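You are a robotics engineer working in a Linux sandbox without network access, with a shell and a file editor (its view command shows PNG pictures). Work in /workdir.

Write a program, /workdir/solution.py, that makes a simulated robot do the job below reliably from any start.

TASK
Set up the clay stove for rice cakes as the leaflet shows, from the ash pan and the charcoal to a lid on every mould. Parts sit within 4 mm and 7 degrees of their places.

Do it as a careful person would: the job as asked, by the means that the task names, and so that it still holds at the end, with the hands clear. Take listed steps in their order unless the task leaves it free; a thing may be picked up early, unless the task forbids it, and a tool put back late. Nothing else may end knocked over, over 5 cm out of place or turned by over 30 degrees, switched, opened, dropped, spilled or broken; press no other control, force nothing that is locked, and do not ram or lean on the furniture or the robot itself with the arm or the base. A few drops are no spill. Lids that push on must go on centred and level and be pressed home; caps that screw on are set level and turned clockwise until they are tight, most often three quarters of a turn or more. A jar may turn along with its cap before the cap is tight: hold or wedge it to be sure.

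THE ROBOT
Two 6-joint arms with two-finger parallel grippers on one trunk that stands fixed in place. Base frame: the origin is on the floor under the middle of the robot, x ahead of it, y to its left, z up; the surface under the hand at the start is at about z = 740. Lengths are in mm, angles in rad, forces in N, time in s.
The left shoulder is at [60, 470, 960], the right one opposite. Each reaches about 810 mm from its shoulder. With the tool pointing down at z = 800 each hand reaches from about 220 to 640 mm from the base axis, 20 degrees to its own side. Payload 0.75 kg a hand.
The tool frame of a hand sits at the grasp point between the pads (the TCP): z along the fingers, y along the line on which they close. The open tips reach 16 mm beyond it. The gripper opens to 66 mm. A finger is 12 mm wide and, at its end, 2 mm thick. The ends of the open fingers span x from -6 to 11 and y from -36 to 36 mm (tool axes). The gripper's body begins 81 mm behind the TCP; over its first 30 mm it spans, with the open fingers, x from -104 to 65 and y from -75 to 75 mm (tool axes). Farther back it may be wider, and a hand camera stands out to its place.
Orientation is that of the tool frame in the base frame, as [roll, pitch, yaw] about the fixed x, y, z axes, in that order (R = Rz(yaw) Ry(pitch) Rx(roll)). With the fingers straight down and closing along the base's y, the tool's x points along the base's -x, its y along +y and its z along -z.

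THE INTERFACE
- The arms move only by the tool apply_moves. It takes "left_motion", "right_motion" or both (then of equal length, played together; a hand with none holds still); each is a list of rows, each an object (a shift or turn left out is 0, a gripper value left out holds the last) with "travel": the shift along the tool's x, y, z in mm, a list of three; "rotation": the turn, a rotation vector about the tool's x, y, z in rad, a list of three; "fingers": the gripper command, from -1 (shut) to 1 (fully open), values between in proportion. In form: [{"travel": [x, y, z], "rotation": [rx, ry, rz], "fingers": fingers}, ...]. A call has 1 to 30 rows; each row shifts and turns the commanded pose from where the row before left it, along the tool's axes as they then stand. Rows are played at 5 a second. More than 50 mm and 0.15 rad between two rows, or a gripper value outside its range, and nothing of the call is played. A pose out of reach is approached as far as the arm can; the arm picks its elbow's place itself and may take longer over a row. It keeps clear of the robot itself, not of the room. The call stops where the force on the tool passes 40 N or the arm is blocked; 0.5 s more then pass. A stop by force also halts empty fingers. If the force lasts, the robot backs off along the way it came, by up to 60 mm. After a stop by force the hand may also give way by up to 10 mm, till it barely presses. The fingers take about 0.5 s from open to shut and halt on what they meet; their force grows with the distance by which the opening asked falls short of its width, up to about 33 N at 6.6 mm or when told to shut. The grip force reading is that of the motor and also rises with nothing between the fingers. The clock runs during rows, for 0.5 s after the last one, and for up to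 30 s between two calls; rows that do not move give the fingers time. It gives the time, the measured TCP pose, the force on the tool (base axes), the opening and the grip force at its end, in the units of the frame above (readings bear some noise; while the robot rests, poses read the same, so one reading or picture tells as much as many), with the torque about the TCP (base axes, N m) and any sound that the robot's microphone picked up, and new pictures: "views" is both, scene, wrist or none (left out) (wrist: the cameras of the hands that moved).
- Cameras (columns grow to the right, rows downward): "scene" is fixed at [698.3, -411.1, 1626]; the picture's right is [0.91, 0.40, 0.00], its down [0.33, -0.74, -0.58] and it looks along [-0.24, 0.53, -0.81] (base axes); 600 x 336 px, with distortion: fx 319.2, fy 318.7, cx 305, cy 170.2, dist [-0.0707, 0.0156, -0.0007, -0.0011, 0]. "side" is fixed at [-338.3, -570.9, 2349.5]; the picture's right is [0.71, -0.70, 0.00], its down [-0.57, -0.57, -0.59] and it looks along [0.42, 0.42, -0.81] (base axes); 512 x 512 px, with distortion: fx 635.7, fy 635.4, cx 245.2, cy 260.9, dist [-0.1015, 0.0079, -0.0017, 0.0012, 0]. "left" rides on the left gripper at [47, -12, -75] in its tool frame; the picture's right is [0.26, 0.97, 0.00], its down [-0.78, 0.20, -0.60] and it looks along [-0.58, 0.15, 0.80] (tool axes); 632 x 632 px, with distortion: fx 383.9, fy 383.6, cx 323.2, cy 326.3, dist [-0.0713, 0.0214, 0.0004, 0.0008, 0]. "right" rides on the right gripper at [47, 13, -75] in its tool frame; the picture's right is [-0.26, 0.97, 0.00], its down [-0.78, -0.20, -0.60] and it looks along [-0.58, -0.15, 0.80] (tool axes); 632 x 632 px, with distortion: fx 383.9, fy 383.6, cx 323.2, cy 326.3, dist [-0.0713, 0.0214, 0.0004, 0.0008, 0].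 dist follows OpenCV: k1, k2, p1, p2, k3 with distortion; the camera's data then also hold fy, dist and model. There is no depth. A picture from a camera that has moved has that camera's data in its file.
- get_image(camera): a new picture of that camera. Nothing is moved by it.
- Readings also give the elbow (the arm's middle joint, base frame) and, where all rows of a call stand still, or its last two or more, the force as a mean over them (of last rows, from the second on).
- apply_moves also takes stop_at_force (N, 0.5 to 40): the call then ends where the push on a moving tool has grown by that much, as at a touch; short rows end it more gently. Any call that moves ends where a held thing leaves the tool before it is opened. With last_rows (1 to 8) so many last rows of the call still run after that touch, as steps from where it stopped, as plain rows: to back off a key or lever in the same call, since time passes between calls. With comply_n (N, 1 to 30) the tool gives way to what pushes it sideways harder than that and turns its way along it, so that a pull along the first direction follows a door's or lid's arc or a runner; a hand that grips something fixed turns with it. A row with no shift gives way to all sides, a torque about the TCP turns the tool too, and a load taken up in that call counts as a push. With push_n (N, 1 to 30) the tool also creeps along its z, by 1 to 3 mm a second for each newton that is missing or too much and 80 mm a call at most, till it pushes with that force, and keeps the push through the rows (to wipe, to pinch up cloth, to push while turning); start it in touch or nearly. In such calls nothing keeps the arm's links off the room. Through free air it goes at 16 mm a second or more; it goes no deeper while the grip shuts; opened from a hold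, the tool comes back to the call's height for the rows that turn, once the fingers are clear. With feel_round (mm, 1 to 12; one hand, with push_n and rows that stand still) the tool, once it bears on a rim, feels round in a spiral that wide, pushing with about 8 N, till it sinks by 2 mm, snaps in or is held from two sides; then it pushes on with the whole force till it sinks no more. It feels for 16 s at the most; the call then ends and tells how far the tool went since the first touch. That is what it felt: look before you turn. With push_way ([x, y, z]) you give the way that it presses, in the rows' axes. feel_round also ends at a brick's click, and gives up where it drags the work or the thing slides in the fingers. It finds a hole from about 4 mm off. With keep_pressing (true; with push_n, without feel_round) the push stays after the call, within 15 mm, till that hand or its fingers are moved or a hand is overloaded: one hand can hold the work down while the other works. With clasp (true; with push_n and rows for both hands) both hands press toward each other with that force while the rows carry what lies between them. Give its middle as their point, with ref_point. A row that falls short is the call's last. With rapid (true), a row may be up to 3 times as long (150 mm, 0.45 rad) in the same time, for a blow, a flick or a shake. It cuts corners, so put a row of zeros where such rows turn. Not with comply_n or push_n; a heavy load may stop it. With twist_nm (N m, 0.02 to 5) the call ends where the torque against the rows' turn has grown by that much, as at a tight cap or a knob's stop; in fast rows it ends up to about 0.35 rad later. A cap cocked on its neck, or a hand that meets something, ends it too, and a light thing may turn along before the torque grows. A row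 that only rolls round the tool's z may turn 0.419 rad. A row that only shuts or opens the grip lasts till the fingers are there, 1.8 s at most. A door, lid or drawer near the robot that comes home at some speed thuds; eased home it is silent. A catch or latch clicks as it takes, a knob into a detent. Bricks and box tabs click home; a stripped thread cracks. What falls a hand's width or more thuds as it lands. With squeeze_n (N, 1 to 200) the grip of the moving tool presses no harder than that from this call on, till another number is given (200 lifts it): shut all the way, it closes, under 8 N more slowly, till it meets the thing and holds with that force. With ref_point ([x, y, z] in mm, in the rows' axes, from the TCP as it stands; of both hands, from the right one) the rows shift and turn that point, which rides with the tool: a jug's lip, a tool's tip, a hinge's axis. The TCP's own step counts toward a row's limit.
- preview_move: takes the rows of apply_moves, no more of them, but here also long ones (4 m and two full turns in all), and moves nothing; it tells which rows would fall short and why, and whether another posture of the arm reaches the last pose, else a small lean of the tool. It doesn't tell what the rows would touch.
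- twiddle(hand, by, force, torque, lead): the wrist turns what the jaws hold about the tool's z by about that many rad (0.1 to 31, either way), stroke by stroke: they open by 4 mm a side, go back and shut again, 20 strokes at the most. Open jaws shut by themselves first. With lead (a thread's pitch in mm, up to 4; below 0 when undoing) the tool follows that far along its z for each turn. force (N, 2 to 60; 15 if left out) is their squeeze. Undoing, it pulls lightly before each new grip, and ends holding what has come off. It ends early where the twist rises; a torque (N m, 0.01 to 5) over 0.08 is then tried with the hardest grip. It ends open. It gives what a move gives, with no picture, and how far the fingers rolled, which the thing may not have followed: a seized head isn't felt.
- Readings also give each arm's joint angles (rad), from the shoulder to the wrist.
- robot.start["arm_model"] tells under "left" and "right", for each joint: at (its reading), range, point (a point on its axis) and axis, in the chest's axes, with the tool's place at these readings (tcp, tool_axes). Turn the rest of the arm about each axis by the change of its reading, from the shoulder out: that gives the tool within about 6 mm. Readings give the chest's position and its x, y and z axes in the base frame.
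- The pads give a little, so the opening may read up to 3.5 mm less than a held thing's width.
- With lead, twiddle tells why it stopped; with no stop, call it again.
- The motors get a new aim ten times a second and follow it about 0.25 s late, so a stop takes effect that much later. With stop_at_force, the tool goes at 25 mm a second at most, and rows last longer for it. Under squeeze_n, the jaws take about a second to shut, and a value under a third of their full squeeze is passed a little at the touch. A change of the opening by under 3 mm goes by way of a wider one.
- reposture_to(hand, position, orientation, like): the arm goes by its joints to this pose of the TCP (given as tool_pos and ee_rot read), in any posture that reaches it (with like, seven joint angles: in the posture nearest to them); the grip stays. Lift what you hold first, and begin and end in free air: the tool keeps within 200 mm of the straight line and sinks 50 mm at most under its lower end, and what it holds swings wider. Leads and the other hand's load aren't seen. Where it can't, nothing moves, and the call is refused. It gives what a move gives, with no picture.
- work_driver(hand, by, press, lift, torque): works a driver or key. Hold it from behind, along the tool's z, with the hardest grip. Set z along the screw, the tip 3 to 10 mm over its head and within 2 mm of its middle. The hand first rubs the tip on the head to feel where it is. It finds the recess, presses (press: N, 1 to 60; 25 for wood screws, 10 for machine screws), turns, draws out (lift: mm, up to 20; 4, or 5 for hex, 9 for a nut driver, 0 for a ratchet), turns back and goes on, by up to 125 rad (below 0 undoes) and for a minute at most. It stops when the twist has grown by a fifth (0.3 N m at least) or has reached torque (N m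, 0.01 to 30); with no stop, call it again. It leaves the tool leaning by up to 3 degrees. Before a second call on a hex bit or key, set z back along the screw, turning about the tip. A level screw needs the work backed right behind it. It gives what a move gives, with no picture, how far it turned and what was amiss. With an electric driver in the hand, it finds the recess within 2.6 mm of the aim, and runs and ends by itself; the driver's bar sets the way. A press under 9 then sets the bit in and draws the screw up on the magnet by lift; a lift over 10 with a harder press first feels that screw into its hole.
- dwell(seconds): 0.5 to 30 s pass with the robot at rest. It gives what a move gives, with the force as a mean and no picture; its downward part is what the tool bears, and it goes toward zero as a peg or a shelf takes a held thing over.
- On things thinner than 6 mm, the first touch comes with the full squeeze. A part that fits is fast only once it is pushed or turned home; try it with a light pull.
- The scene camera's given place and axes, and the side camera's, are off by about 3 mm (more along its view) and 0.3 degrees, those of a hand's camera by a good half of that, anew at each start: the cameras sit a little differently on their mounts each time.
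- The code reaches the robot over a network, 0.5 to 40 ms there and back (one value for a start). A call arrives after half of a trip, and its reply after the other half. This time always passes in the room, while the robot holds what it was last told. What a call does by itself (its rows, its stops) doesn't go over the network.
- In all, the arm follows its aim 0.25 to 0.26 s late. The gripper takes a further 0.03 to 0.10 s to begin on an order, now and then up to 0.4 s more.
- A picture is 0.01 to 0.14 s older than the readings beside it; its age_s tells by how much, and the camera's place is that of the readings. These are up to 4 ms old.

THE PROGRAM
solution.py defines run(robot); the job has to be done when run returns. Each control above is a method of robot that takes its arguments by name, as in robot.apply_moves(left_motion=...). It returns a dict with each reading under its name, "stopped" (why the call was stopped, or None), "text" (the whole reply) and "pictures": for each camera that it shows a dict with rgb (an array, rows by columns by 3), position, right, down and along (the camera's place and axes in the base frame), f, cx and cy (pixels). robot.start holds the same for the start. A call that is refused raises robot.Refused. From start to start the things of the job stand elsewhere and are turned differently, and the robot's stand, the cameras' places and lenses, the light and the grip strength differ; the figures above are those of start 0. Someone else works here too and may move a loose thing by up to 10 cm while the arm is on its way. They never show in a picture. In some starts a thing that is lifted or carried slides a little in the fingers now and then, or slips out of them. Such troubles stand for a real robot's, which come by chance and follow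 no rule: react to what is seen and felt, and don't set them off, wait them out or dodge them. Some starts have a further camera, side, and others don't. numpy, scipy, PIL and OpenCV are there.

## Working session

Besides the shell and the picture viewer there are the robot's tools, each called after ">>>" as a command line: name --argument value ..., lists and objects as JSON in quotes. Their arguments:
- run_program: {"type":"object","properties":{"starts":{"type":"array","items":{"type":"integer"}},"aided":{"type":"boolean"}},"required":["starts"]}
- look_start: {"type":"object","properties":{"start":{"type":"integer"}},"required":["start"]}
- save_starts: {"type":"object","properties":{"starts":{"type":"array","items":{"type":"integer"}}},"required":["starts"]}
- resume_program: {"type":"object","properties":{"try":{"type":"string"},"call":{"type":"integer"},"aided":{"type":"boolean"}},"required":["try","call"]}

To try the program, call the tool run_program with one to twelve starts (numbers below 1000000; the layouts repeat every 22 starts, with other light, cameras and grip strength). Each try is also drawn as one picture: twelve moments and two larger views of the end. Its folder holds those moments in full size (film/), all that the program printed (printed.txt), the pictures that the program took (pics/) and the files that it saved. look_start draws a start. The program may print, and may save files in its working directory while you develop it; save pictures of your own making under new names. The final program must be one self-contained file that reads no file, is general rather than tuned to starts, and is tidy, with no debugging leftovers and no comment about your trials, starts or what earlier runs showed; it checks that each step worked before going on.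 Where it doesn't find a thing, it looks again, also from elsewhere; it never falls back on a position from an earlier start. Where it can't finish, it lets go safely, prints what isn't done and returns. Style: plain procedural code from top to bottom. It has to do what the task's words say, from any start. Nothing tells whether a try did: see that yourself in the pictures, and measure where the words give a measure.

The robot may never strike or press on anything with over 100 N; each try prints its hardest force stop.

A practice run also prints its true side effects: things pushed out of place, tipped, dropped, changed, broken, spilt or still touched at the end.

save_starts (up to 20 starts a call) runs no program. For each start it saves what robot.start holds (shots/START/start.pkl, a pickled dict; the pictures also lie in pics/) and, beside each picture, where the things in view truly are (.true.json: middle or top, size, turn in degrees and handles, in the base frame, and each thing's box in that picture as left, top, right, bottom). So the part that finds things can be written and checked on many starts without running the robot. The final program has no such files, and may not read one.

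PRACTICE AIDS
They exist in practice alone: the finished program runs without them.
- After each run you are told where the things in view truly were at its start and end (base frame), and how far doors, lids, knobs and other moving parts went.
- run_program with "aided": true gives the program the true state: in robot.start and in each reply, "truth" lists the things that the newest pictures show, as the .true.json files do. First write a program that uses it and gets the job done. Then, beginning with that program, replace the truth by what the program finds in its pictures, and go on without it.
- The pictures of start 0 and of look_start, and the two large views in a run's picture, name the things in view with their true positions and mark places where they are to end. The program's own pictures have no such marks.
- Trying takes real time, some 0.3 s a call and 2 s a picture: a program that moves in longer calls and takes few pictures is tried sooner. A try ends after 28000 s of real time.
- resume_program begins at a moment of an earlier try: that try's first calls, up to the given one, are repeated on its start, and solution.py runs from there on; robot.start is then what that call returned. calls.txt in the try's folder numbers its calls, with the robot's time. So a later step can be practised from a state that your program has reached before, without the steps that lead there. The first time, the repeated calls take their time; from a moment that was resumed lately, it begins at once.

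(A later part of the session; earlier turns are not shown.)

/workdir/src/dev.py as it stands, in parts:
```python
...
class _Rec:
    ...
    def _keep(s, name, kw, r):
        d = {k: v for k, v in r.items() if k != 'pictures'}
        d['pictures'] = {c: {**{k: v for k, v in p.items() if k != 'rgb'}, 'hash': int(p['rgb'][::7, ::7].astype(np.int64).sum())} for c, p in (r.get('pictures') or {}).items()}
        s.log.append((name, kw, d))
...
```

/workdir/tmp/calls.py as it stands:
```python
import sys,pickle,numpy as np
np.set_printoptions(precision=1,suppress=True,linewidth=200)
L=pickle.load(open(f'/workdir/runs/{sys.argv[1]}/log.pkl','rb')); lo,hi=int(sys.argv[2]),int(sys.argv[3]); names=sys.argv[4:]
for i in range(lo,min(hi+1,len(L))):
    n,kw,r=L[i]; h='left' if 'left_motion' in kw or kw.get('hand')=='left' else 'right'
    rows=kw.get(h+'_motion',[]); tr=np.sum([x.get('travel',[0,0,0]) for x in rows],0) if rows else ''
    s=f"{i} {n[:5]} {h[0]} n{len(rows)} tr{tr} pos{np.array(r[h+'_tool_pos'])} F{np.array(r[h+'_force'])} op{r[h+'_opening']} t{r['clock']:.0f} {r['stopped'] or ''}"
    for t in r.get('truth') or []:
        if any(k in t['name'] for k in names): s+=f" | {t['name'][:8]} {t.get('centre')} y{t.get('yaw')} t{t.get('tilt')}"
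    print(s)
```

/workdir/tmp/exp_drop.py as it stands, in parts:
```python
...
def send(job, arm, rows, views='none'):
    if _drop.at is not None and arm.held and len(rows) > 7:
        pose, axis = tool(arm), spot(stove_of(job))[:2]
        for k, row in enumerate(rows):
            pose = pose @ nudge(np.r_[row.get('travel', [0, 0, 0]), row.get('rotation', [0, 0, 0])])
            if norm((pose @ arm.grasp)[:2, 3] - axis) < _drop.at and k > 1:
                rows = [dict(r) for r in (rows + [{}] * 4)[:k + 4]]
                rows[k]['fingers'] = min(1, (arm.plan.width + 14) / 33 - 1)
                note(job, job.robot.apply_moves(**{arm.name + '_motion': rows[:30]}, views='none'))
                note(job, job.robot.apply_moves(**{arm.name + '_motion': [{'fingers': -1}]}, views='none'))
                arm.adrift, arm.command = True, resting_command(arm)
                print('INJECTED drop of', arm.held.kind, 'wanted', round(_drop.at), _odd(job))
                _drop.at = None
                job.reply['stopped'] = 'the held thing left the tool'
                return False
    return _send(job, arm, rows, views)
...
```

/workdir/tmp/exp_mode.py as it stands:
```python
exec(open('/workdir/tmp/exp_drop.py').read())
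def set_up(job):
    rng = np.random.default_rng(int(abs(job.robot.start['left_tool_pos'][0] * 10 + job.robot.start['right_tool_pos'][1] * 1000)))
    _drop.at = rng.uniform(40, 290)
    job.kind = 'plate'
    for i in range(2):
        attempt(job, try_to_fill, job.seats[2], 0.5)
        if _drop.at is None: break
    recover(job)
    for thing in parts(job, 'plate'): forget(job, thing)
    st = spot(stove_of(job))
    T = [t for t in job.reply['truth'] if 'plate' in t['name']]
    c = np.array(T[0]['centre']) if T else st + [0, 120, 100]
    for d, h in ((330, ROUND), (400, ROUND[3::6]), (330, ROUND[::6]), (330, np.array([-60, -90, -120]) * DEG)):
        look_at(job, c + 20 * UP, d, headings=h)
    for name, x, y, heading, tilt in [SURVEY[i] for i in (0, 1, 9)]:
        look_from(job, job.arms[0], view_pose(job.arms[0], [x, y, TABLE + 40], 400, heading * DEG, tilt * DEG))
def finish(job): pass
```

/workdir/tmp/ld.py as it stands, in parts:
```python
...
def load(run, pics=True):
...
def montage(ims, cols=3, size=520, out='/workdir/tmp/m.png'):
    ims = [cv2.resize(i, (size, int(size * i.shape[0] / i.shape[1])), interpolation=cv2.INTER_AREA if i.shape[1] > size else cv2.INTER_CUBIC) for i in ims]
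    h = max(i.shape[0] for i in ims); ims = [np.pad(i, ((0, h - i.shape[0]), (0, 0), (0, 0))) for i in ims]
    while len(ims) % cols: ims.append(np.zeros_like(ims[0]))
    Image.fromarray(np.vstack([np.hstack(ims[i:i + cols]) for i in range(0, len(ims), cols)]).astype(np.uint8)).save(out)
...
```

>>> run_program --starts '[58,59,60,61,62,63,64,65]' --aided true

```text
start 58: the program ran to its end; ended at 81 s after 30 calls; force stops 0; side effects: none; picture: runs/019_start58/film.png
truly, at the start (base frame, mm): clay stove middle [455.0, 295.0, 800.0], turned -90.0 degrees; ash pan middle [290.0, 570.0, 756.0], turned -16.0 degrees; charcoal basket middle [281.0, 783.0, 768.0], turned -95.0 degrees; mould plate middle [506.0, 622.0, 745.0], turned -93.0 degrees; clay mould middle [253.0, 353.0, 751.0], turned 167.0 degrees; mould lid middle [310.0, -122.0, 757.0], turned -2.0 degrees; clay mould middle [268.0, 211.0, 751.0], turned -114.0 degrees; mould lid middle [355.0, 97.0, 757.0], turned -34.0 degrees; clay mould middle [266.0, -24.0, 751.0], turned -92.0 degrees; mould lid middle [368.0, -18.0, 757.0], turned 79.0 degrees; clay mould middle [462.0, 107.0, 751.0], turned -94.0 degrees; mould lid middle [467.0, -1.0, 757.0], turned -120.0 degrees; clay mould middle [663.0, 126.0, 751.0], turned -25.0 degrees; mould lid middle [557.0, -177.0, 757.0], turned -73.0 degrees; clay mould middle [676.0, 238.0, 751.0], turned 22.0 degrees; mould lid middle [576.0, -78.0, 757.0], turned 76.0 degrees
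truly, at the end (base frame, mm): clay stove middle [455.0, 295.0, 800.0], turned -90.0 degrees; ash pan middle [290.0, 570.0, 756.0], turned -16.0 degrees; charcoal basket middle [281.0, 783.0, 768.0], turned -95.0 degrees; mould plate middle [558.0, 483.0, 807.0], turned -57.0 degrees; clay mould middle [253.0, 353.0, 751.0], turned 167.0 degrees; mould lid middle [310.0, -122.0, 757.0], turned -2.0 degrees; clay mould middle [268.0, 211.0, 751.0], turned -114.0 degrees; mould lid middle [355.0, 97.0, 757.0], turned -34.0 degrees; clay mould middle [266.0, -24.0, 751.0], turned -92.0 degrees; mould lid middle [368.0, -18.0, 757.0], turned 79.0 degrees; mould lid middle [467.0, -1.0, 757.0], turned -120.0 degrees; clay mould middle [663.0, 126.0, 751.0], turned -25.0 degrees; mould lid middle [557.0, -177.0, 757.0], turned -73.0 degrees; clay mould middle [676.0, 238.0, 751.0], turned 22.0 degrees; mould lid middle [576.0, -78.0, 757.0], turned 76.0 degrees; clay mould middle [403.0, -175.0, 751.0], turned 48.0 degrees
INJECTED drop of plate wanted 118 [('plate', [100, 183, 67], 35)]
the left arm was stopped: the held thing left the tool
clock 80.9 calls 31

start 59: the program ran to its end; ended at 86 s after 30 calls; force stops 0; side effects: none; picture: runs/019_start59/film.png
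truly, at the start (base frame, mm): clay stove middle [487.0, 246.0, 800.0], turned -91.0 degrees; ash pan middle [286.0, 441.0, 756.0], turned -167.0 degrees; charcoal basket middle [288.0, 706.0, 768.0], turned -103.0 degrees; mould plate middle [502.0, 583.0, 745.0], turned -97.0 degrees; clay mould middle [244.0, 300.0, 751.0], turned 171.0 degrees; mould lid middle [370.0, -59.0, 757.0], turned -163.0 degrees; clay mould middle [235.0, -91.0, 751.0], turned 14.0 degrees; mould lid middle [358.0, 43.0, 757.0], turned -104.0 degrees; clay mould middle [633.0, -175.0, 751.0], turned 121.0 degrees; mould lid middle [545.0, -297.0, 757.0], turned 146.0 degrees; clay mould middle [455.0, 64.0, 751.0], turned -86.0 degrees; mould lid middle [257.0, 77.0, 757.0], turned 15.0 degrees; clay mould middle [516.0, -15.0, 751.0], turned 12.0 degrees; mould lid middle [537.0, 70.0, 757.0], turned -90.0 degrees; clay mould middle [667.0, 79.0, 751.0], turned 103.0 degrees; mould lid middle [527.0, -113.0, 757.0], turned -119.0 degrees
truly, at the end (base frame, mm): clay stove middle [487.0, 246.0, 800.0], turned -91.0 degrees; ash pan middle [286.0, 441.0, 756.0], turned -167.0 degrees; charcoal basket middle [288.0, 706.0, 768.0], turned -103.0 degrees; mould plate middle [567.0, 451.0, 805.0], turned -69.0 degrees; clay mould middle [244.0, 300.0, 751.0], turned 171.0 degrees; mould lid middle [370.0, -59.0, 757.0], turned -163.0 degrees; clay mould middle [235.0, -91.0, 751.0], turned 14.0 degrees; mould lid middle [358.0, 43.0, 757.0], turned -104.0 degrees; clay mould middle [633.0, -175.0, 751.0], turned 121.0 degrees; mould lid middle [545.0, -297.0, 757.0], turned 146.0 degrees; clay mould middle [455.0, 64.0, 751.0], turned -86.0 degrees; mould lid middle [257.0, 77.0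, 757.0], turned 15.0 degrees; clay mould middle [516.0, -15.0, 751.0], turned 12.0 degrees; mould lid middle [537.0, 70.0, 757.0], turned -90.0 degrees; clay mould middle [667.0, 79.0, 751.0], turned 103.0 degrees; mould lid middle [527.0, -113.0, 757.0], turned -119.0 degrees
INJECTED drop of plate wanted 132 [('plate', [80, 197, 65], 34)]
the left arm was stopped: the held thing left the tool
clock 86.2 calls 31

start 60: the program ran to its end; ended at 120 s after 38 calls; force stops 0; side effects: none; picture: runs/019_start60/film.png
truly, at the start (base frame, mm): clay stove middle [441.0, 281.0, 800.0], turned -86.0 degrees; ash pan middle [243.0, 478.0, 756.0], turned 1.0 degrees; charcoal basket middle [284.0, 706.0, 768.0], turned 83.0 degrees; mould plate middle [487.0, 577.0, 745.0], turned -93.0 degrees; clay mould middle [248.0, 224.0, 751.0], turned 11.0 degrees; mould lid middle [271.0, 93.0, 757.0], turned -168.0 degrees; clay mould middle [343.0, -134.0, 751.0], turned -143.0 degrees; mould lid middle [523.0, -163.0, 757.0], turned -93.0 degrees; clay mould middle [325.0, -8.0, 751.0], turned -111.0 degrees; mould lid middle [393.0, -233.0, 757.0], turned -102.0 degrees; clay mould middle [645.0, 150.0, 751.0], turned -17.0 degrees; mould lid middle [417.0, 63.0, 757.0], turned -153.0 degrees; clay mould middle [446.0, -139.0, 751.0], turned -83.0 degrees; mould lid middle [626.0, -118.0, 757.0], turned 18.0 degrees; clay mould middle [541.0, 14.0, 751.0], turned -80.0 degrees; mould lid middle [442.0, -27.0, 757.0], turned 105.0 degrees
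truly, at the end (base frame, mm): clay stove middle [441.0, 281.0, 800.0], turned -86.0 degrees; ash pan middle [243.0, 478.0, 756.0], turned 1.0 degrees; charcoal basket middle [284.0, 706.0, 768.0], turned 83.0 degrees; mould plate middle [532.0, 468.0, 809.0], turned -60.0 degrees; clay mould middle [248.0, 224.0, 751.0], turned 11.0 degrees; mould lid middle [271.0, 93.0, 757.0], turned -168.0 degrees; clay mould middle [343.0, -134.0, 751.0], turned -143.0 degrees; mould lid middle [523.0, -163.0, 757.0], turned -93.0 degrees; clay mould middle [325.0, -8.0, 751.0], turned -111.0 degrees; mould lid middle [393.0, -233.0, 757.0], turned -102.0 degrees; clay mould middle [645.0, 150.0, 751.0], turned -17.0 degrees; mould lid middle [417.0, 63.0, 757.0], turned -153.0 degrees; clay mould middle [446.0, -139.0, 751.0], turned -83.0 degrees; mould lid middle [626.0, -118.0, 757.0], turned 18.0 degrees; clay mould middle [541.0, 14.0, 751.0], turned -80.0 degrees; mould lid middle [442.0, -27.0, 757.0], turned 105.0 degrees
INJECTED drop of plate wanted 183 [('plate', [87, 189, 69], 36)]
the left arm was stopped: the held thing left the tool
clock 120.3 calls 39

start 61: the program ran to its end; ended at 123 s after 37 calls; force stops 0; side effects: none; picture: runs/019_start61/film.png
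truly, at the start (base frame, mm): clay stove middle [481.0, 348.0, 800.0], turned -88.0 degrees; ash pan middle [272.0, 505.0, 756.0], turned -12.0 degrees; charcoal basket middle [297.0, 726.0, 768.0], turned -6.0 degrees; mould plate middle [496.0, 688.0, 745.0], turned 89.0 degrees; clay mould middle [284.0, 253.0, 751.0], turned 119.0 degrees; mould lid middle [264.0, -22.0, 757.0], turned -76.0 degrees; clay mould middle [580.0, 110.0, 751.0], turned 91.0 degrees; mould lid middle [268.0, -134.0, 757.0], turned 179.0 degrees; clay mould middle [357.0, 32.0, 751.0], turned -90.0 degrees; mould lid middle [249.0, 138.0, 757.0], turned -24.0 degrees; clay mould middle [497.0, 126.0, 751.0], turned -100.0 degrees; mould lid middle [381.0, -159.0, 757.0], turned -5.0 degrees; clay mould middle [612.0, -116.0, 751.0], turned 83.0 degrees; mould lid middle [345.0, 142.0, 757.0], turned 132.0 degrees; clay mould middle [514.0, -12.0, 751.0], turned -127.0 degrees; mould lid middle [729.0, 241.0, 757.0], turned 35.0 degrees
truly, at the end (base frame, mm): clay stove middle [481.0, 348.0, 800.0], turned -88.0 degrees; ash pan middle [272.0, 505.0, 756.0], turned -12.0 degrees; charcoal basket middle [297.0, 726.0, 768.0], turned -6.0 degrees; mould plate middle [518.0, 578.0, 745.0], turned 50.0 degrees; clay mould middle [284.0, 253.0, 751.0], turned 119.0 degrees; mould lid middle [264.0, -22.0, 757.0], turned -76.0 degrees; clay mould middle [580.0, 110.0, 751.0], turned 91.0 degrees; mould lid middle [268.0, -134.0, 757.0], turned 179.0 degrees; clay mould middle [357.0, 32.0, 751.0], turned -90.0 degrees; mould lid middle [249.0, 138.0, 757.0], turned -24.0 degrees; clay mould middle [497.0, 126.0, 751.0], turned -100.0 degrees; mould lid middle [381.0, -159.0, 757.0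], turned -5.0 degrees; clay mould middle [612.0, -116.0, 751.0], turned 83.0 degrees; mould lid middle [345.0, 142.0, 757.0], turned 132.0 degrees; clay mould middle [514.0, -12.0, 751.0], turned -127.0 degrees; mould lid middle [729.0, 241.0, 757.0], turned 35.0 degrees
INJECTED drop of plate wanted 219 [('plate', [41, 230, 5], 0)]
the left arm was stopped: the held thing left the tool
clock 122.7 calls 38

start 62: the program ran to its end; ended at 85 s after 31 calls; force stops 0; side effects: none; picture: runs/019_start62/film.png
truly, at the start (base frame, mm): clay stove middle [554.0, 141.0, 800.0], turned -90.0 degrees; ash pan middle [315.0, 418.0, 756.0], turned -4.0 degrees; charcoal basket middle [383.0, 660.0, 768.0], turned -154.0 degrees; mould plate middle [532.0, 449.0, 745.0], turned 176.0 degrees; clay mould middle [306.0, 145.0, 751.0], turned 28.0 degrees; mould lid middle [301.0, -47.0, 757.0], turned -27.0 degrees; clay mould middle [305.0, -351.0, 751.0], turned 18.0 degrees; mould lid middle [435.0, -55.0, 757.0], turned -25.0 degrees; clay mould middle [391.0, -204.0, 751.0], turned 96.0 degrees; mould lid middle [302.0, -180.0, 757.0], turned -116.0 degrees; clay mould middle [570.0, -119.0, 751.0], turned 158.0 degrees; mould lid middle [677.0, -138.0, 757.0], turned -141.0 degrees; clay mould middle [484.0, -178.0, 751.0], turned -104.0 degrees; mould lid middle [578.0, -33.0, 757.0], turned -85.0 degrees; clay mould middle [612.0, -288.0, 751.0], turned 10.0 degrees; mould lid middle [587.0, -206.0, 757.0], turned -90.0 degrees
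truly, at the end (base frame, mm): clay stove middle [554.0, 141.0, 800.0], turned -90.0 degrees; ash pan middle [315.0, 418.0, 756.0], turned -4.0 degrees; charcoal basket middle [383.0, 660.0, 768.0], turned -154.0 degrees; mould plate middle [573.0, 346.0, 810.0], turned 152.0 degrees; clay mould middle [306.0, 145.0, 751.0], turned 28.0 degrees; mould lid middle [301.0, -47.0, 757.0], turned -27.0 degrees; clay mould middle [305.0, -351.0, 751.0], turned 18.0 degrees; mould lid middle [435.0, -55.0, 757.0], turned -25.0 degrees; clay mould middle [391.0, -204.0, 751.0], turned 96.0 degrees; mould lid middle [302.0, -180.0, 757.0], turned -116.0 degrees; clay mould middle [570.0, -119.0, 751.0], turned 158.0 degrees; mould lid middle [677.0, -138.0, 757.0], turned -141.0 degrees; clay mould middle [484.0, -178.0, 751.0], turned -104.0 degrees; mould lid middle [578.0, -33.0, 757.0], turned -85.0 degrees; clay mould middle [612.0, -288.0, 751.0], turned 10.0 degrees; mould lid middle [587.0, -206.0, 757.0], turned -90.0 degrees
INJECTED drop of plate wanted 157 [('plate', [16, 188, 70], 36)]
the left arm was stopped: the held thing left the tool
clock 84.8 calls 32

start 63: the program ran to its end; ended at 90 s after 32 calls; force stops 0; side effects: none; picture: runs/019_start63/film.png
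truly, at the start (base frame, mm): clay stove middle [495.0, 219.0, 800.0], turned -94.0 degrees; ash pan middle [317.0, 455.0, 756.0], turned 9.0 degrees; charcoal basket middle [288.0, 648.0, 768.0], turned 119.0 degrees; mould plate middle [504.0, 542.0, 745.0], turned -91.0 degrees; clay mould middle [295.0, 199.0, 751.0], turned -32.0 degrees; mould lid middle [450.0, -161.0, 757.0], turned -78.0 degrees; clay mould middle [298.0, -267.0, 751.0], turned -4.0 degrees; mould lid middle [370.0, 32.0, 757.0], turned -91.0 degrees; clay mould middle [373.0, -49.0, 751.0], turned -94.0 degrees; mould lid middle [348.0, -169.0, 757.0], turned -80.0 degrees; clay mould middle [279.0, 84.0, 751.0], turned 115.0 degrees; mould lid middle [457.0, 6.0, 757.0], turned -103.0 degrees; clay mould middle [260.0, -139.0, 751.0], turned -30.0 degrees; mould lid middle [561.0, 25.0, 757.0], turned -60.0 degrees; clay mould middle [602.0, -93.0, 751.0], turned 163.0 degrees; mould lid middle [616.0, -290.0, 757.0], turned 164.0 degrees
truly, at the end (base frame, mm): clay stove middle [495.0, 219.0, 800.0], turned -94.0 degrees; ash pan middle [317.0, 455.0, 756.0], turned 9.0 degrees; charcoal basket middle [288.0, 648.0, 768.0], turned 119.0 degrees; mould plate middle [532.0, 493.0, 745.0], turned -93.0 degrees; clay mould middle [295.0, 199.0, 751.0], turned -32.0 degrees; mould lid middle [450.0, -161.0, 757.0], turned -78.0 degrees; clay mould middle [298.0, -267.0, 751.0], turned -4.0 degrees; mould lid middle [370.0, 32.0, 757.0], turned -91.0 degrees; clay mould middle [373.0, -49.0, 751.0], turned -94.0 degrees; mould lid middle [348.0, -169.0, 757.0], turned -80.0 degrees; clay mould middle [279.0, 84.0, 751.0], turned 115.0 degrees; mould lid middle [457.0, 6.0, 757.0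], turned -103.0 degrees; clay mould middle [260.0, -139.0, 751.0], turned -30.0 degrees; clay mould middle [602.0, -93.0, 751.0], turned 163.0 degrees; mould lid middle [616.0, -290.0, 757.0], turned 164.0 degrees; clay mould middle [420.0, -286.0, 751.0], turned -171.0 degrees
INJECTED drop of plate wanted 238 [('plate', [33, 266, 5], 0)]
the left arm was stopped: the held thing left the tool
clock 89.7 calls 33

start 64: the program ran to its end; ended at 110 s after 44 calls; force stops 0; side effects: none; picture: runs/019_start64/film.png
truly, at the start (base frame, mm): clay stove middle [474.0, 229.0, 800.0], turned -86.0 degrees; ash pan middle [259.0, 434.0, 756.0], turned -19.0 degrees; charcoal basket middle [279.0, 622.0, 768.0], turned 117.0 degrees; mould plate middle [489.0, 546.0, 745.0], turned -92.0 degrees; clay mould middle [263.0, 263.0, 751.0], turned -30.0 degrees; mould lid middle [479.0, -288.0, 757.0], turned -52.0 degrees; clay mould middle [284.0, -127.0, 751.0], turned 67.0 degrees; mould lid middle [453.0, 35.0, 757.0], turned -74.0 degrees; clay mould middle [485.0, -119.0, 751.0], turned 13.0 degrees; mould lid middle [262.0, -233.0, 757.0], turned -60.0 degrees; clay mould middle [277.0, 119.0, 751.0], turned -8.0 degrees; mould lid middle [369.0, 9.0, 757.0], turned -82.0 degrees; clay mould middle [632.0, -183.0, 751.0], turned -127.0 degrees; mould lid middle [388.0, -149.0, 757.0], turned 142.0 degrees; clay mould middle [560.0, 20.0, 751.0], turned 65.0 degrees; mould lid middle [674.0, 77.0, 757.0], turned -103.0 degrees
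truly, at the end (base frame, mm): clay stove middle [474.0, 229.0, 800.0], turned -86.0 degrees; ash pan middle [259.0, 434.0, 756.0], turned -19.0 degrees; charcoal basket middle [279.0, 622.0, 768.0], turned 117.0 degrees; mould plate middle [524.0, 479.0, 745.0], turned -89.0 degrees; clay mould middle [263.0, 263.0, 751.0], turned -30.0 degrees; mould lid middle [479.0, -288.0, 757.0], turned -52.0 degrees; clay mould middle [284.0, -127.0, 751.0], turned 67.0 degrees; mould lid middle [453.0, 35.0, 757.0], turned -74.0 degrees; clay mould middle [485.0, -119.0, 751.0], turned 13.0 degrees; mould lid middle [262.0, -233.0, 757.0], turned -60.0 degrees; clay mould middle [277.0, 119.0, 751.0], turned -8.0 degrees; mould lid middle [369.0, 9.0, 757.0], turned -82.0 degrees; clay mould middle [632.0, -183.0, 751.0], turned -127.0 degrees; mould lid middle [388.0, -149.0, 757.0], turned 142.0 degrees; clay mould middle [560.0, 20.0, 751.0], turned 65.0 degrees; mould lid middle [674.0, 77.0, 757.0], turned -103.0 degrees
the plate slipped out of the fingers
INJECTED drop of plate wanted 217 [('plate', [48, 258, 5], 0)]
the left arm was stopped: the held thing left the tool
clock 110.4 calls 45

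start 65: the program ran to its end; ended at 183 s after 50 calls; force stops 0; side effects: none; picture: runs/019_start65/film.png
truly, at the start (base frame, mm): clay stove middle [436.0, 341.0, 800.0], turned -90.0 degrees; ash pan middle [239.0, 452.0, 756.0], turned 180.0 degrees; charcoal basket middle [308.0, 822.0, 768.0], turned 78.0 degrees; mould plate middle [480.0, 610.0, 745.0], turned -90.0 degrees; clay mould middle [261.0, 160.0, 751.0], turned -108.0 degrees; mould lid middle [247.0, 291.0, 757.0], turned 146.0 degrees; clay mould middle [275.0, -61.0, 751.0], turned -94.0 degrees; mould lid middle [361.0, 144.0, 757.0], turned 25.0 degrees; clay mould middle [421.0, -183.0, 751.0], turned 21.0 degrees; mould lid middle [292.0, 26.0, 757.0], turned -110.0 degrees; clay mould middle [674.0, 149.0, 751.0], turned 30.0 degrees; mould lid middle [440.0, 23.0, 757.0], turned -87.0 degrees; clay mould middle [522.0, -10.0, 751.0], turned -92.0 degrees; mould lid middle [660.0, 252.0, 757.0], turned -82.0 degrees; clay mould middle [527.0, -166.0, 751.0], turned 27.0 degrees; mould lid middle [552.0, 166.0, 757.0], turned 97.0 degrees
truly, at the end (base frame, mm): clay stove middle [436.0, 341.0, 800.0], turned -90.0 degrees; ash pan middle [239.0, 452.0, 756.0], turned 180.0 degrees; charcoal basket middle [308.0, 822.0, 768.0], turned 78.0 degrees; mould plate middle [533.0, 532.0, 807.0], turned -77.0 degrees; clay mould middle [261.0, 160.0, 751.0], turned -108.0 degrees; mould lid middle [247.0, 291.0, 757.0], turned 146.0 degrees; clay mould middle [275.0, -61.0, 751.0], turned -94.0 degrees; mould lid middle [361.0, 144.0, 757.0], turned 25.0 degrees; clay mould middle [421.0, -183.0, 751.0], turned 21.0 degrees; mould lid middle [292.0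, 26.0, 757.0], turned -110.0 degrees; clay mould middle [674.0, 149.0, 751.0], turned 30.0 degrees; mould lid middle [440.0, 23.0, 757.0], turned -87.0 degrees; clay mould middle [522.0, -10.0, 751.0], turned -92.0 degrees; mould lid middle [660.0, 252.0, 757.0], turned -82.0 degrees; clay mould middle [527.0, -166.0, 751.0], turned 27.0 degrees; clay mould middle [279.0, -151.0, 751.0], turned -176.0 degrees
INJECTED drop of plate wanted 132 [('plate', [93, 186, 67], 35)]
the left arm was stopped: the held thing left the tool
clock 182.8 calls 51
```

```bash
cd /workdir/tmp && cat > t80.py <<'EOF'
import sys; from ld import *
ims=[]
for run in sys.argv[1:]:
    L=load(run); pics=[(i,r['pictures']) for i,(n,kw,r) in enumerate(L) if r['pictures']][-7:]
    for i,p in pics[:4]:
        im=list(p.values())[0]['rgb'][::-1,::-1].copy(); cv2.putText(im,f'{run[-2:]}:{i}',(10,40),0,1.2,(255,255,0),3); ims.append(im)
montage(ims,4,380)
EOF
python t80.py 019_start58 019_start62 019_start65; cat ../runs/019_start64/dev.txt | cut -c1-150; python calls.py 019_start64 13 21 plate | cut -c1-200
```

```text
13 door 0 0.69
14 take L t0 [] plate [494 537 740] S0.96 clock 55
15 take L t0 [] plate [494 537 740] S0.91 clock 57
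19 !! the plate slipped out of the fingers
26 take L t0 [] plate [506 543 740] S0.96 clock 72
27 take L t0 [] plate [506 543 740] S0.96 clock 74
31   hold L t0 [ 0.6  0.9  1.  -0.3 -0.1  1.5] S1.00 op 19.3 []
33 !! INJECTED drop of plate wanted 217 [('plate', [48, 258, 5], 0)]
33 !! the left arm was stopped: the held thing left the tool
13 apply l n16 tr[  -4.4 -383.6   91.8] pos[301.2 263.1 948.9] F[ 5.9 -4.7  0.4] op66.2 t49  | mould pl [489.0, 546.0, 745.0] y-92.0 t0
14 apply l n17 tr[-149.2  346.5   54.2] pos[477.  573.7 909.4] F[-9.4 -3.  -1.1] op66.2 t56  | mould pl [489.0, 546.0, 745.0] y-92.0 t0
15 apply l n5 tr[ -0.7   3.5 103.7] pos[476.3 575.2 808.9] F[ 1.7 -0.8  3.3] op66.2 t57  | mould pl [489.0, 546.0, 745.0] y-92.0 t0
16 apply l n2 tr[-2.   0.6 27.9] pos[477.2 576.1 781.6] F[ 2.7 -0.8  3.4] op35.0 t58  | mould pl [489.0, 546.0, 745.0] y-92.0 t0
17 apply l n3 tr[-0.9  0.1 22.5] pos[476.7 576.8 757.7] F[1.3 0.4 3.7] op35.0 t59  | mould pl [489.0, 546.0, 745.0] y-92.0 t0
18 apply l n1 tr[0 0 0] pos[476.7 576.8 757.4] F[ 1.8 -0.1  5.7] op19.4 t60  | mould pl [489.0, 546.0, 745.0] y-92.0 t0
19 apply l n5 tr[-20.4  -5.5 -75.4] pos[489.  581.7 814.8] F[ 0.4  0.4 -5.9] op0.0 t62  | mould pl [500.0, 553.0, 745.0] y-95.0 t0
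20 apply r n1 tr[0 0 0] pos[ 315.4 -482.6 1041.2] F[-1.6 -0.8 -2.2] op65.7 t63 stopped in row 1 (left hand): the held thing left the tool; the commanded pose is now the measured one | mould pl [500.0,
21 apply l n1 tr[0 0 0] pos[489.4 581.9 814.9] F[2.6 0.1 0.1] op29.7 t64  | mould pl [500.0, 553.0, 745.0] y-95.0 t0
```

View /workdir/tmp/m.png

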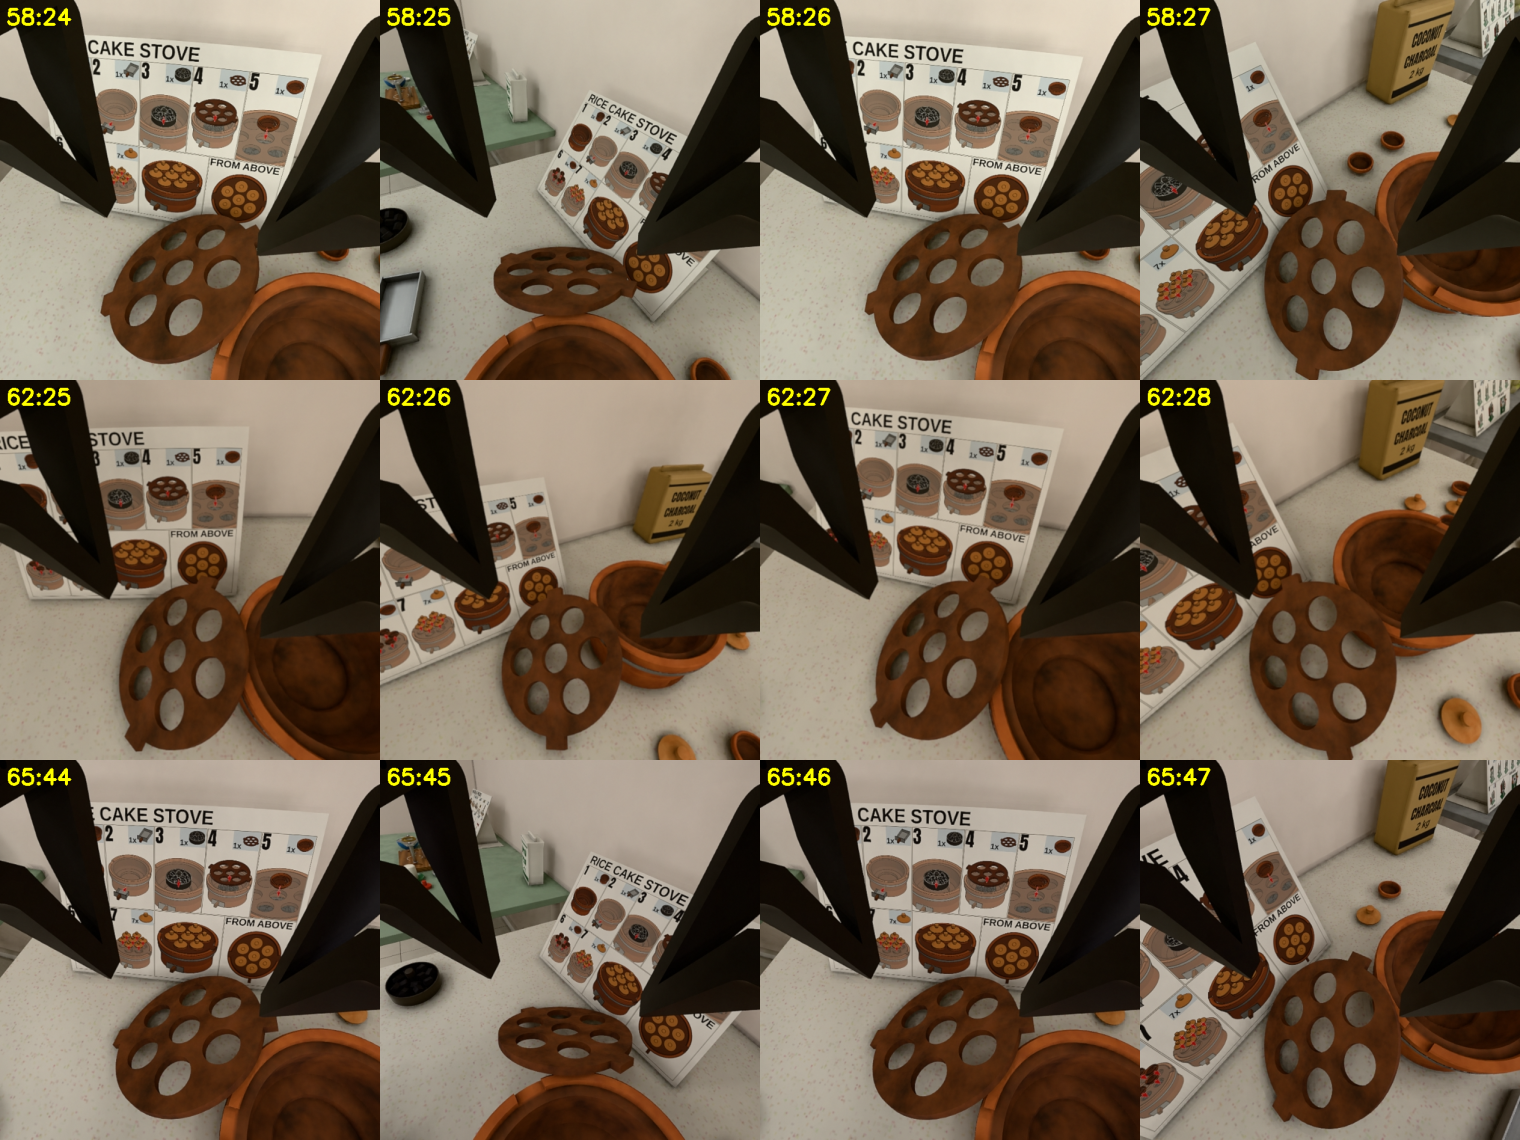

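```bash
cd /workdir && sed -i 's/_drop.at = rng.uniform(40, 290)/_drop.at = rng.uniform(8, 85)/' tmp/exp_mode.py && sed -i 's/(rows + \[{}\] \* 4)\[:k + 4\]\]/(rows + [{}] * 5)[:k + 5]]/; s/rows\[k\]\[.fingers.\]/rows[k + 1]["fingers"]/' tmp/exp_drop.py && grep -n "rows\[k\|k + 5" tmp/exp_drop.py
```

```text
10:                rows = [dict(r) for r in (rows + [{}] * 5)[:k + 5]]
11:                rows[k + 1]["fingers"] = min(1, (arm.plan.width + 14) / 33 - 1)
```

>>> run_program --starts '[66,67,68,69,70]' --aided true

```text
start 66: the program ran to its end; ended at 90 s after 32 calls; force stops 0; side effects: none; picture: runs/020_start66/film.png
truly, at the start (base frame, mm): clay stove middle [486.0, 277.0, 800.0], turned -85.0 degrees; ash pan middle [273.0, 493.0, 756.0], turned -6.0 degrees; charcoal basket middle [261.0, 692.0, 768.0], turned 138.0 degrees; mould plate middle [491.0, 609.0, 745.0], turned -77.0 degrees; clay mould middle [270.0, 266.0, 751.0], turned -61.0 degrees; mould lid middle [258.0, -22.0, 757.0], turned -52.0 degrees; clay mould middle [278.0, -109.0, 751.0], turned -95.0 degrees; mould lid middle [260.0, 166.0, 757.0], turned -103.0 degrees; clay mould middle [346.0, -4.0, 751.0], turned -86.0 degrees; mould lid middle [399.0, -139.0, 757.0], turned -101.0 degrees; clay mould middle [360.0, 84.0, 751.0], turned -92.0 degrees; mould lid middle [313.0, -196.0, 757.0], turned -81.0 degrees; clay mould middle [479.0, -47.0, 751.0], turned -42.0 degrees; mould lid middle [514.0, 69.0, 757.0], turned -90.0 degrees; clay mould middle [635.0, -81.0, 751.0], turned -171.0 degrees; mould lid middle [529.0, -198.0, 757.0], turned 41.0 degrees
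truly, at the end (base frame, mm): clay stove middle [486.0, 277.0, 800.0], turned -85.0 degrees; ash pan middle [273.0, 493.0, 756.0], turned -6.0 degrees; charcoal basket middle [261.0, 692.0, 768.0], turned 138.0 degrees; mould plate middle [503.0, 300.0, 865.0], turned -84.0 degrees; clay mould middle [270.0, 266.0, 751.0], turned -61.0 degrees; mould lid middle [258.0, -22.0, 757.0], turned -52.0 degrees; clay mould middle [278.0, -109.0, 751.0], turned -95.0 degrees; mould lid middle [260.0, 166.0, 757.0], turned -103.0 degrees; clay mould middle [346.0, -4.0, 751.0], turned -86.0 degrees; mould lid middle [399.0, -139.0, 757.0], turned -101.0 degrees; clay mould middle [360.0, 84.0, 751.0], turned -92.0 degrees; mould lid middle [313.0, -196.0, 757.0], turned -81.0 degrees; clay mould middle [479.0, -47.0, 751.0], turned -42.0 degrees; mould lid middle [514.0, 69.0, 757.0], turned -90.0 degrees; clay mould middle [635.0, -81.0, 751.0], turned -171.0 degrees; mould lid middle [529.0, -198.0, 757.0], turned 41.0 degrees
INJECTED drop of plate wanted 43 [('plate', [20, 24, 125], 4)]
the left arm was stopped: the held thing left the tool
clock 89.9 calls 33

start 67: the program ran to its end; ended at 88 s after 31 calls; force stops 0; side effects: none; picture: runs/020_start67/film.png
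truly, at the start (base frame, mm): clay stove middle [467.0, 16.0, 800.0], turned 92.0 degrees; ash pan middle [272.0, 227.0, 756.0], turned 1.0 degrees; charcoal basket middle [269.0, 510.0, 768.0], turned -78.0 degrees; mould plate middle [494.0, 368.0, 745.0], turned 74.0 degrees; clay mould middle [242.0, -152.0, 751.0], turned 28.0 degrees; mould lid middle [260.0, -241.0, 757.0], turned -179.0 degrees; clay mould middle [271.0, -360.0, 751.0], turned -8.0 degrees; mould lid middle [444.0, -186.0, 757.0], turned 7.0 degrees; clay mould middle [340.0, -161.0, 751.0], turned 90.0 degrees; mould lid middle [318.0, -509.0, 757.0], turned 25.0 degrees; clay mould middle [453.0, -284.0, 751.0], turned 127.0 degrees; mould lid middle [541.0, -458.0, 757.0], turned 80.0 degrees; clay mould middle [716.0, -219.0, 751.0], turned 87.0 degrees; mould lid middle [531.0, -180.0, 757.0], turned -98.0 degrees; clay mould middle [627.0, -269.0, 751.0], turned -101.0 degrees; mould lid middle [450.0, -383.0, 757.0], turned -31.0 degrees
truly, at the end (base frame, mm): clay stove middle [467.0, 16.0, 800.0], turned 92.0 degrees; ash pan middle [272.0, 227.0, 756.0], turned 1.0 degrees; charcoal basket middle [269.0, 510.0, 768.0], turned -78.0 degrees; mould plate middle [485.0, 102.0, 866.0], turned 89.0 degrees; clay mould middle [242.0, -152.0, 751.0], turned 28.0 degrees; mould lid middle [260.0, -241.0, 757.0], turned -179.0 degrees; clay mould middle [271.0, -360.0, 751.0], turned -8.0 degrees; mould lid middle [444.0, -186.0, 757.0], turned 7.0 degrees; clay mould middle [340.0, -161.0, 751.0], turned 90.0 degrees; mould lid middle [318.0, -509.0, 757.0], turned 25.0 degrees; clay mould middle [453.0, -284.0, 751.0], turned 127.0 degrees; mould lid middle [541.0, -458.0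, 757.0], turned 80.0 degrees; clay mould middle [716.0, -219.0, 751.0], turned 87.0 degrees; mould lid middle [531.0, -180.0, 757.0], turned -98.0 degrees; clay mould middle [627.0, -269.0, 751.0], turned -101.0 degrees; mould lid middle [450.0, -383.0, 757.0], turned -31.0 degrees
INJECTED drop of plate wanted 83 [('plate', [18, 87, 126], 0)]
the left arm was stopped: the held thing left the tool
clock 88.4 calls 32

start 68: the program ran to its end; ended at 82 s after 30 calls; force stops 0; side effects: none; picture: runs/020_start68/film.png
truly, at the start (base frame, mm): clay stove middle [492.0, 215.0, 800.0], turned -95.0 degrees; ash pan middle [280.0, 388.0, 756.0], turned 6.0 degrees; charcoal basket middle [298.0, 718.0, 768.0], turned -2.0 degrees; mould plate middle [516.0, 522.0, 745.0], turned -88.0 degrees; clay mould middle [247.0, 102.0, 751.0], turned -93.0 degrees; mould lid middle [252.0, -83.0, 757.0], turned 26.0 degrees; clay mould middle [300.0, -262.0, 751.0], turned -7.0 degrees; mould lid middle [350.0, -27.0, 757.0], turned 145.0 degrees; clay mould middle [551.0, -218.0, 751.0], turned 150.0 degrees; mould lid middle [239.0, 20.0, 757.0], turned -84.0 degrees; clay mould middle [251.0, 243.0, 751.0], turned 11.0 degrees; mould lid middle [452.0, -96.0, 757.0], turned 27.0 degrees; clay mould middle [661.0, -113.0, 751.0], turned 76.0 degrees; mould lid middle [643.0, 17.0, 757.0], turned 39.0 degrees; clay mould middle [486.0, 15.0, 751.0], turned -110.0 degrees; mould lid middle [349.0, -151.0, 757.0], turned 52.0 degrees
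truly, at the end (base frame, mm): clay stove middle [492.0, 215.0, 800.0], turned -95.0 degrees; ash pan middle [280.0, 388.0, 756.0], turned 6.0 degrees; charcoal basket middle [298.0, 718.0, 768.0], turned -2.0 degrees; mould plate middle [519.0, 275.0, 866.0], turned -94.0 degrees; clay mould middle [247.0, 102.0, 751.0], turned -93.0 degrees; mould lid middle [252.0, -83.0, 757.0], turned 26.0 degrees; clay mould middle [300.0, -262.0, 751.0], turned -7.0 degrees; mould lid middle [350.0, -27.0, 757.0], turned 145.0 degrees; clay mould middle [551.0, -218.0, 751.0], turned 150.0 degrees; mould lid middle [239.0, 20.0, 757.0], turned -84.0 degrees; clay mould middle [251.0, 243.0, 751.0], turned 11.0 degrees; mould lid middle [452.0, -96.0, 757.0], turned 27.0 degrees; clay mould middle [661.0, -113.0, 751.0], turned 76.0 degrees; mould lid middle [643.0, 17.0, 757.0], turned 39.0 degrees; clay mould middle [486.0, 15.0, 751.0], turned -110.0 degrees; mould lid middle [349.0, -151.0, 757.0], turned 52.0 degrees
INJECTED drop of plate wanted 40 [('plate', [29, 56, 126], 0)]
the left arm was stopped: the held thing left the tool
clock 81.7 calls 31

start 69: the program ran to its end; ended at 83 s after 31 calls; force stops 0; side effects: none; picture: runs/020_start69/film.png
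truly, at the start (base frame, mm): clay stove middle [484.0, 375.0, 800.0], turned 87.0 degrees; ash pan middle [293.0, 634.0, 756.0], turned 8.0 degrees; charcoal basket middle [279.0, 886.0, 768.0], turned -154.0 degrees; mould plate middle [483.0, 667.0, 745.0], turned -88.0 degrees; clay mould middle [279.0, 281.0, 751.0], turned -164.0 degrees; mould lid middle [266.0, 45.0, 757.0], turned -121.0 degrees; clay mould middle [279.0, -92.0, 751.0], turned 87.0 degrees; mould lid middle [342.0, 188.0, 757.0], turned -67.0 degrees; clay mould middle [355.0, 68.0, 751.0], turned -91.0 degrees; mould lid middle [432.0, 74.0, 757.0], turned -86.0 degrees; clay mould middle [276.0, 396.0, 751.0], turned -70.0 degrees; mould lid middle [597.0, -141.0, 757.0], turned -56.0 degrees; clay mould middle [557.0, -19.0, 751.0], turned -85.0 degrees; mould lid middle [520.0, 175.0, 757.0], turned -87.0 degrees; clay mould middle [445.0, -17.0, 751.0], turned 158.0 degrees; mould lid middle [653.0, 91.0, 757.0], turned -141.0 degrees
truly, at the end (base frame, mm): clay stove middle [484.0, 375.0, 800.0], turned 87.0 degrees; ash pan middle [293.0, 634.0, 756.0], turned 8.0 degrees; charcoal basket middle [279.0, 886.0, 768.0], turned -154.0 degrees; mould plate middle [494.0, 393.0, 865.0], turned -93.0 degrees; clay mould middle [279.0, 281.0, 751.0], turned -164.0 degrees; mould lid middle [266.0, 45.0, 757.0], turned -121.0 degrees; clay mould middle [279.0, -92.0, 751.0], turned 87.0 degrees; mould lid middle [342.0, 188.0, 757.0], turned -67.0 degrees; clay mould middle [355.0, 68.0, 751.0], turned -91.0 degrees; mould lid middle [432.0, 74.0, 757.0], turned -86.0 degrees; clay mould middle [276.0, 396.0, 751.0], turned -70.0 degrees; mould lid middle [597.0, -141.0, 757.0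], turned -56.0 degrees; clay mould middle [557.0, -19.0, 751.0], turned -85.0 degrees; mould lid middle [520.0, 175.0, 757.0], turned -87.0 degrees; clay mould middle [445.0, -17.0, 751.0], turned 158.0 degrees; mould lid middle [653.0, 91.0, 757.0], turned -141.0 degrees
INJECTED drop of plate wanted 16 [('plate', [11, 9, 125], 4)]
the left arm was stopped: the held thing left the tool
clock 83.2 calls 32

start 70: the program crashed; ended at 84 s after 30 calls; force stops 0; side effects: none; picture: runs/020_start70/film.png
truly, at the start (base frame, mm): clay stove middle [473.0, 170.0, 800.0], turned -87.0 degrees; ash pan middle [292.0, 444.0, 756.0], turned -1.0 degrees; charcoal basket middle [327.0, 664.0, 768.0], turned -171.0 degrees; mould plate middle [496.0, 447.0, 745.0], turned -90.0 degrees; clay mould middle [254.0, 129.0, 751.0], turned 96.0 degrees; mould lid middle [202.0, -126.0, 757.0], turned -155.0 degrees; clay mould middle [342.0, -112.0, 751.0], turned -6.0 degrees; mould lid middle [443.0, -20.0, 757.0], turned -100.0 degrees; clay mould middle [592.0, -313.0, 751.0], turned -12.0 degrees; mould lid middle [331.0, -29.0, 757.0], turned 12.0 degrees; clay mould middle [480.0, -98.0, 751.0], turned 0.0 degrees; mould lid middle [365.0, -203.0, 757.0], turned 164.0 degrees; clay mould middle [468.0, -200.0, 751.0], turned -161.0 degrees; mould lid middle [546.0, -17.0, 757.0], turned -78.0 degrees; clay mould middle [585.0, -202.0, 751.0], turned -91.0 degrees; mould lid middle [632.0, -119.0, 757.0], turned 115.0 degrees
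truly, at the end (base frame, mm): clay stove middle [473.0, 170.0, 800.0], turned -87.0 degrees; ash pan middle [292.0, 444.0, 756.0], turned -1.0 degrees; charcoal basket middle [327.0, 664.0, 768.0], turned -171.0 degrees; mould plate middle [501.0, 225.0, 866.0], turned -87.0 degrees; clay mould middle [254.0, 129.0, 751.0], turned 96.0 degrees; mould lid middle [202.0, -126.0, 757.0], turned -155.0 degrees; clay mould middle [342.0, -112.0, 751.0], turned -6.0 degrees; mould lid middle [443.0, -20.0, 757.0], turned -100.0 degrees; clay mould middle [592.0, -313.0, 751.0], turned -12.0 degrees; mould lid middle [331.0, -29.0, 757.0], turned 12.0 degrees; clay mould middle [480.0, -98.0, 751.0], turned 0.0 degrees; mould lid middle [365.0, -203.0, 757.0], turned 164.0 degrees; clay mould middle [468.0, -200.0, 751.0], turned -161.0 degrees; mould lid middle [546.0, -17.0, 757.0], turned -78.0 degrees; clay mould middle [585.0, -202.0, 751.0], turned -91.0 degrees; mould lid middle [632.0, -119.0, 757.0], turned 115.0 degrees
INJECTED drop of plate wanted 62 [('plate', [34, 52, 126], 0)]
the left arm was stopped: the held thing left the tool
clock 84.2 calls 31
Traceback (most recent call last):
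  File "solution.py", line 2075, in run
    _run(_rec)
    ~~~~^^^^^^
  File "solution.py", line 2002, in run
    set_up(job)
    ~~~~~~^^^^^
  File "<string>", line 17, in set_up
  File "solution.py", line 1251, in look_from
    go(job, arm, pose, picture=True, opening=None if arm.held else OPEN)
    ~~^^^^^^^^^^^^^^^^^^^^^^^^^^^^^^^^^^^^^^^^^^^^^^^^^^^^^^^^^^^^^^^^^^
  File "solution.py", line 1247, in go
    move(job, arm, route(job, arm, goal), **options)
    ~~~~^^^^^^^^^^^^^^^^^^^^^^^^^^^^^^^^^^^^^^^^^^^^
  File "solution.py", line 1223, in move
    raise Trouble(f'the {arm.name} arm was stopped: {job.reply["stopped"] or "out of reach"}')
<run_path>.Trouble: the left arm was stopped: out of reach
```

```bash
cd /workdir/tmp && python t80.py 020_start66 020_start67 020_start68
```

```text
(no output)
```

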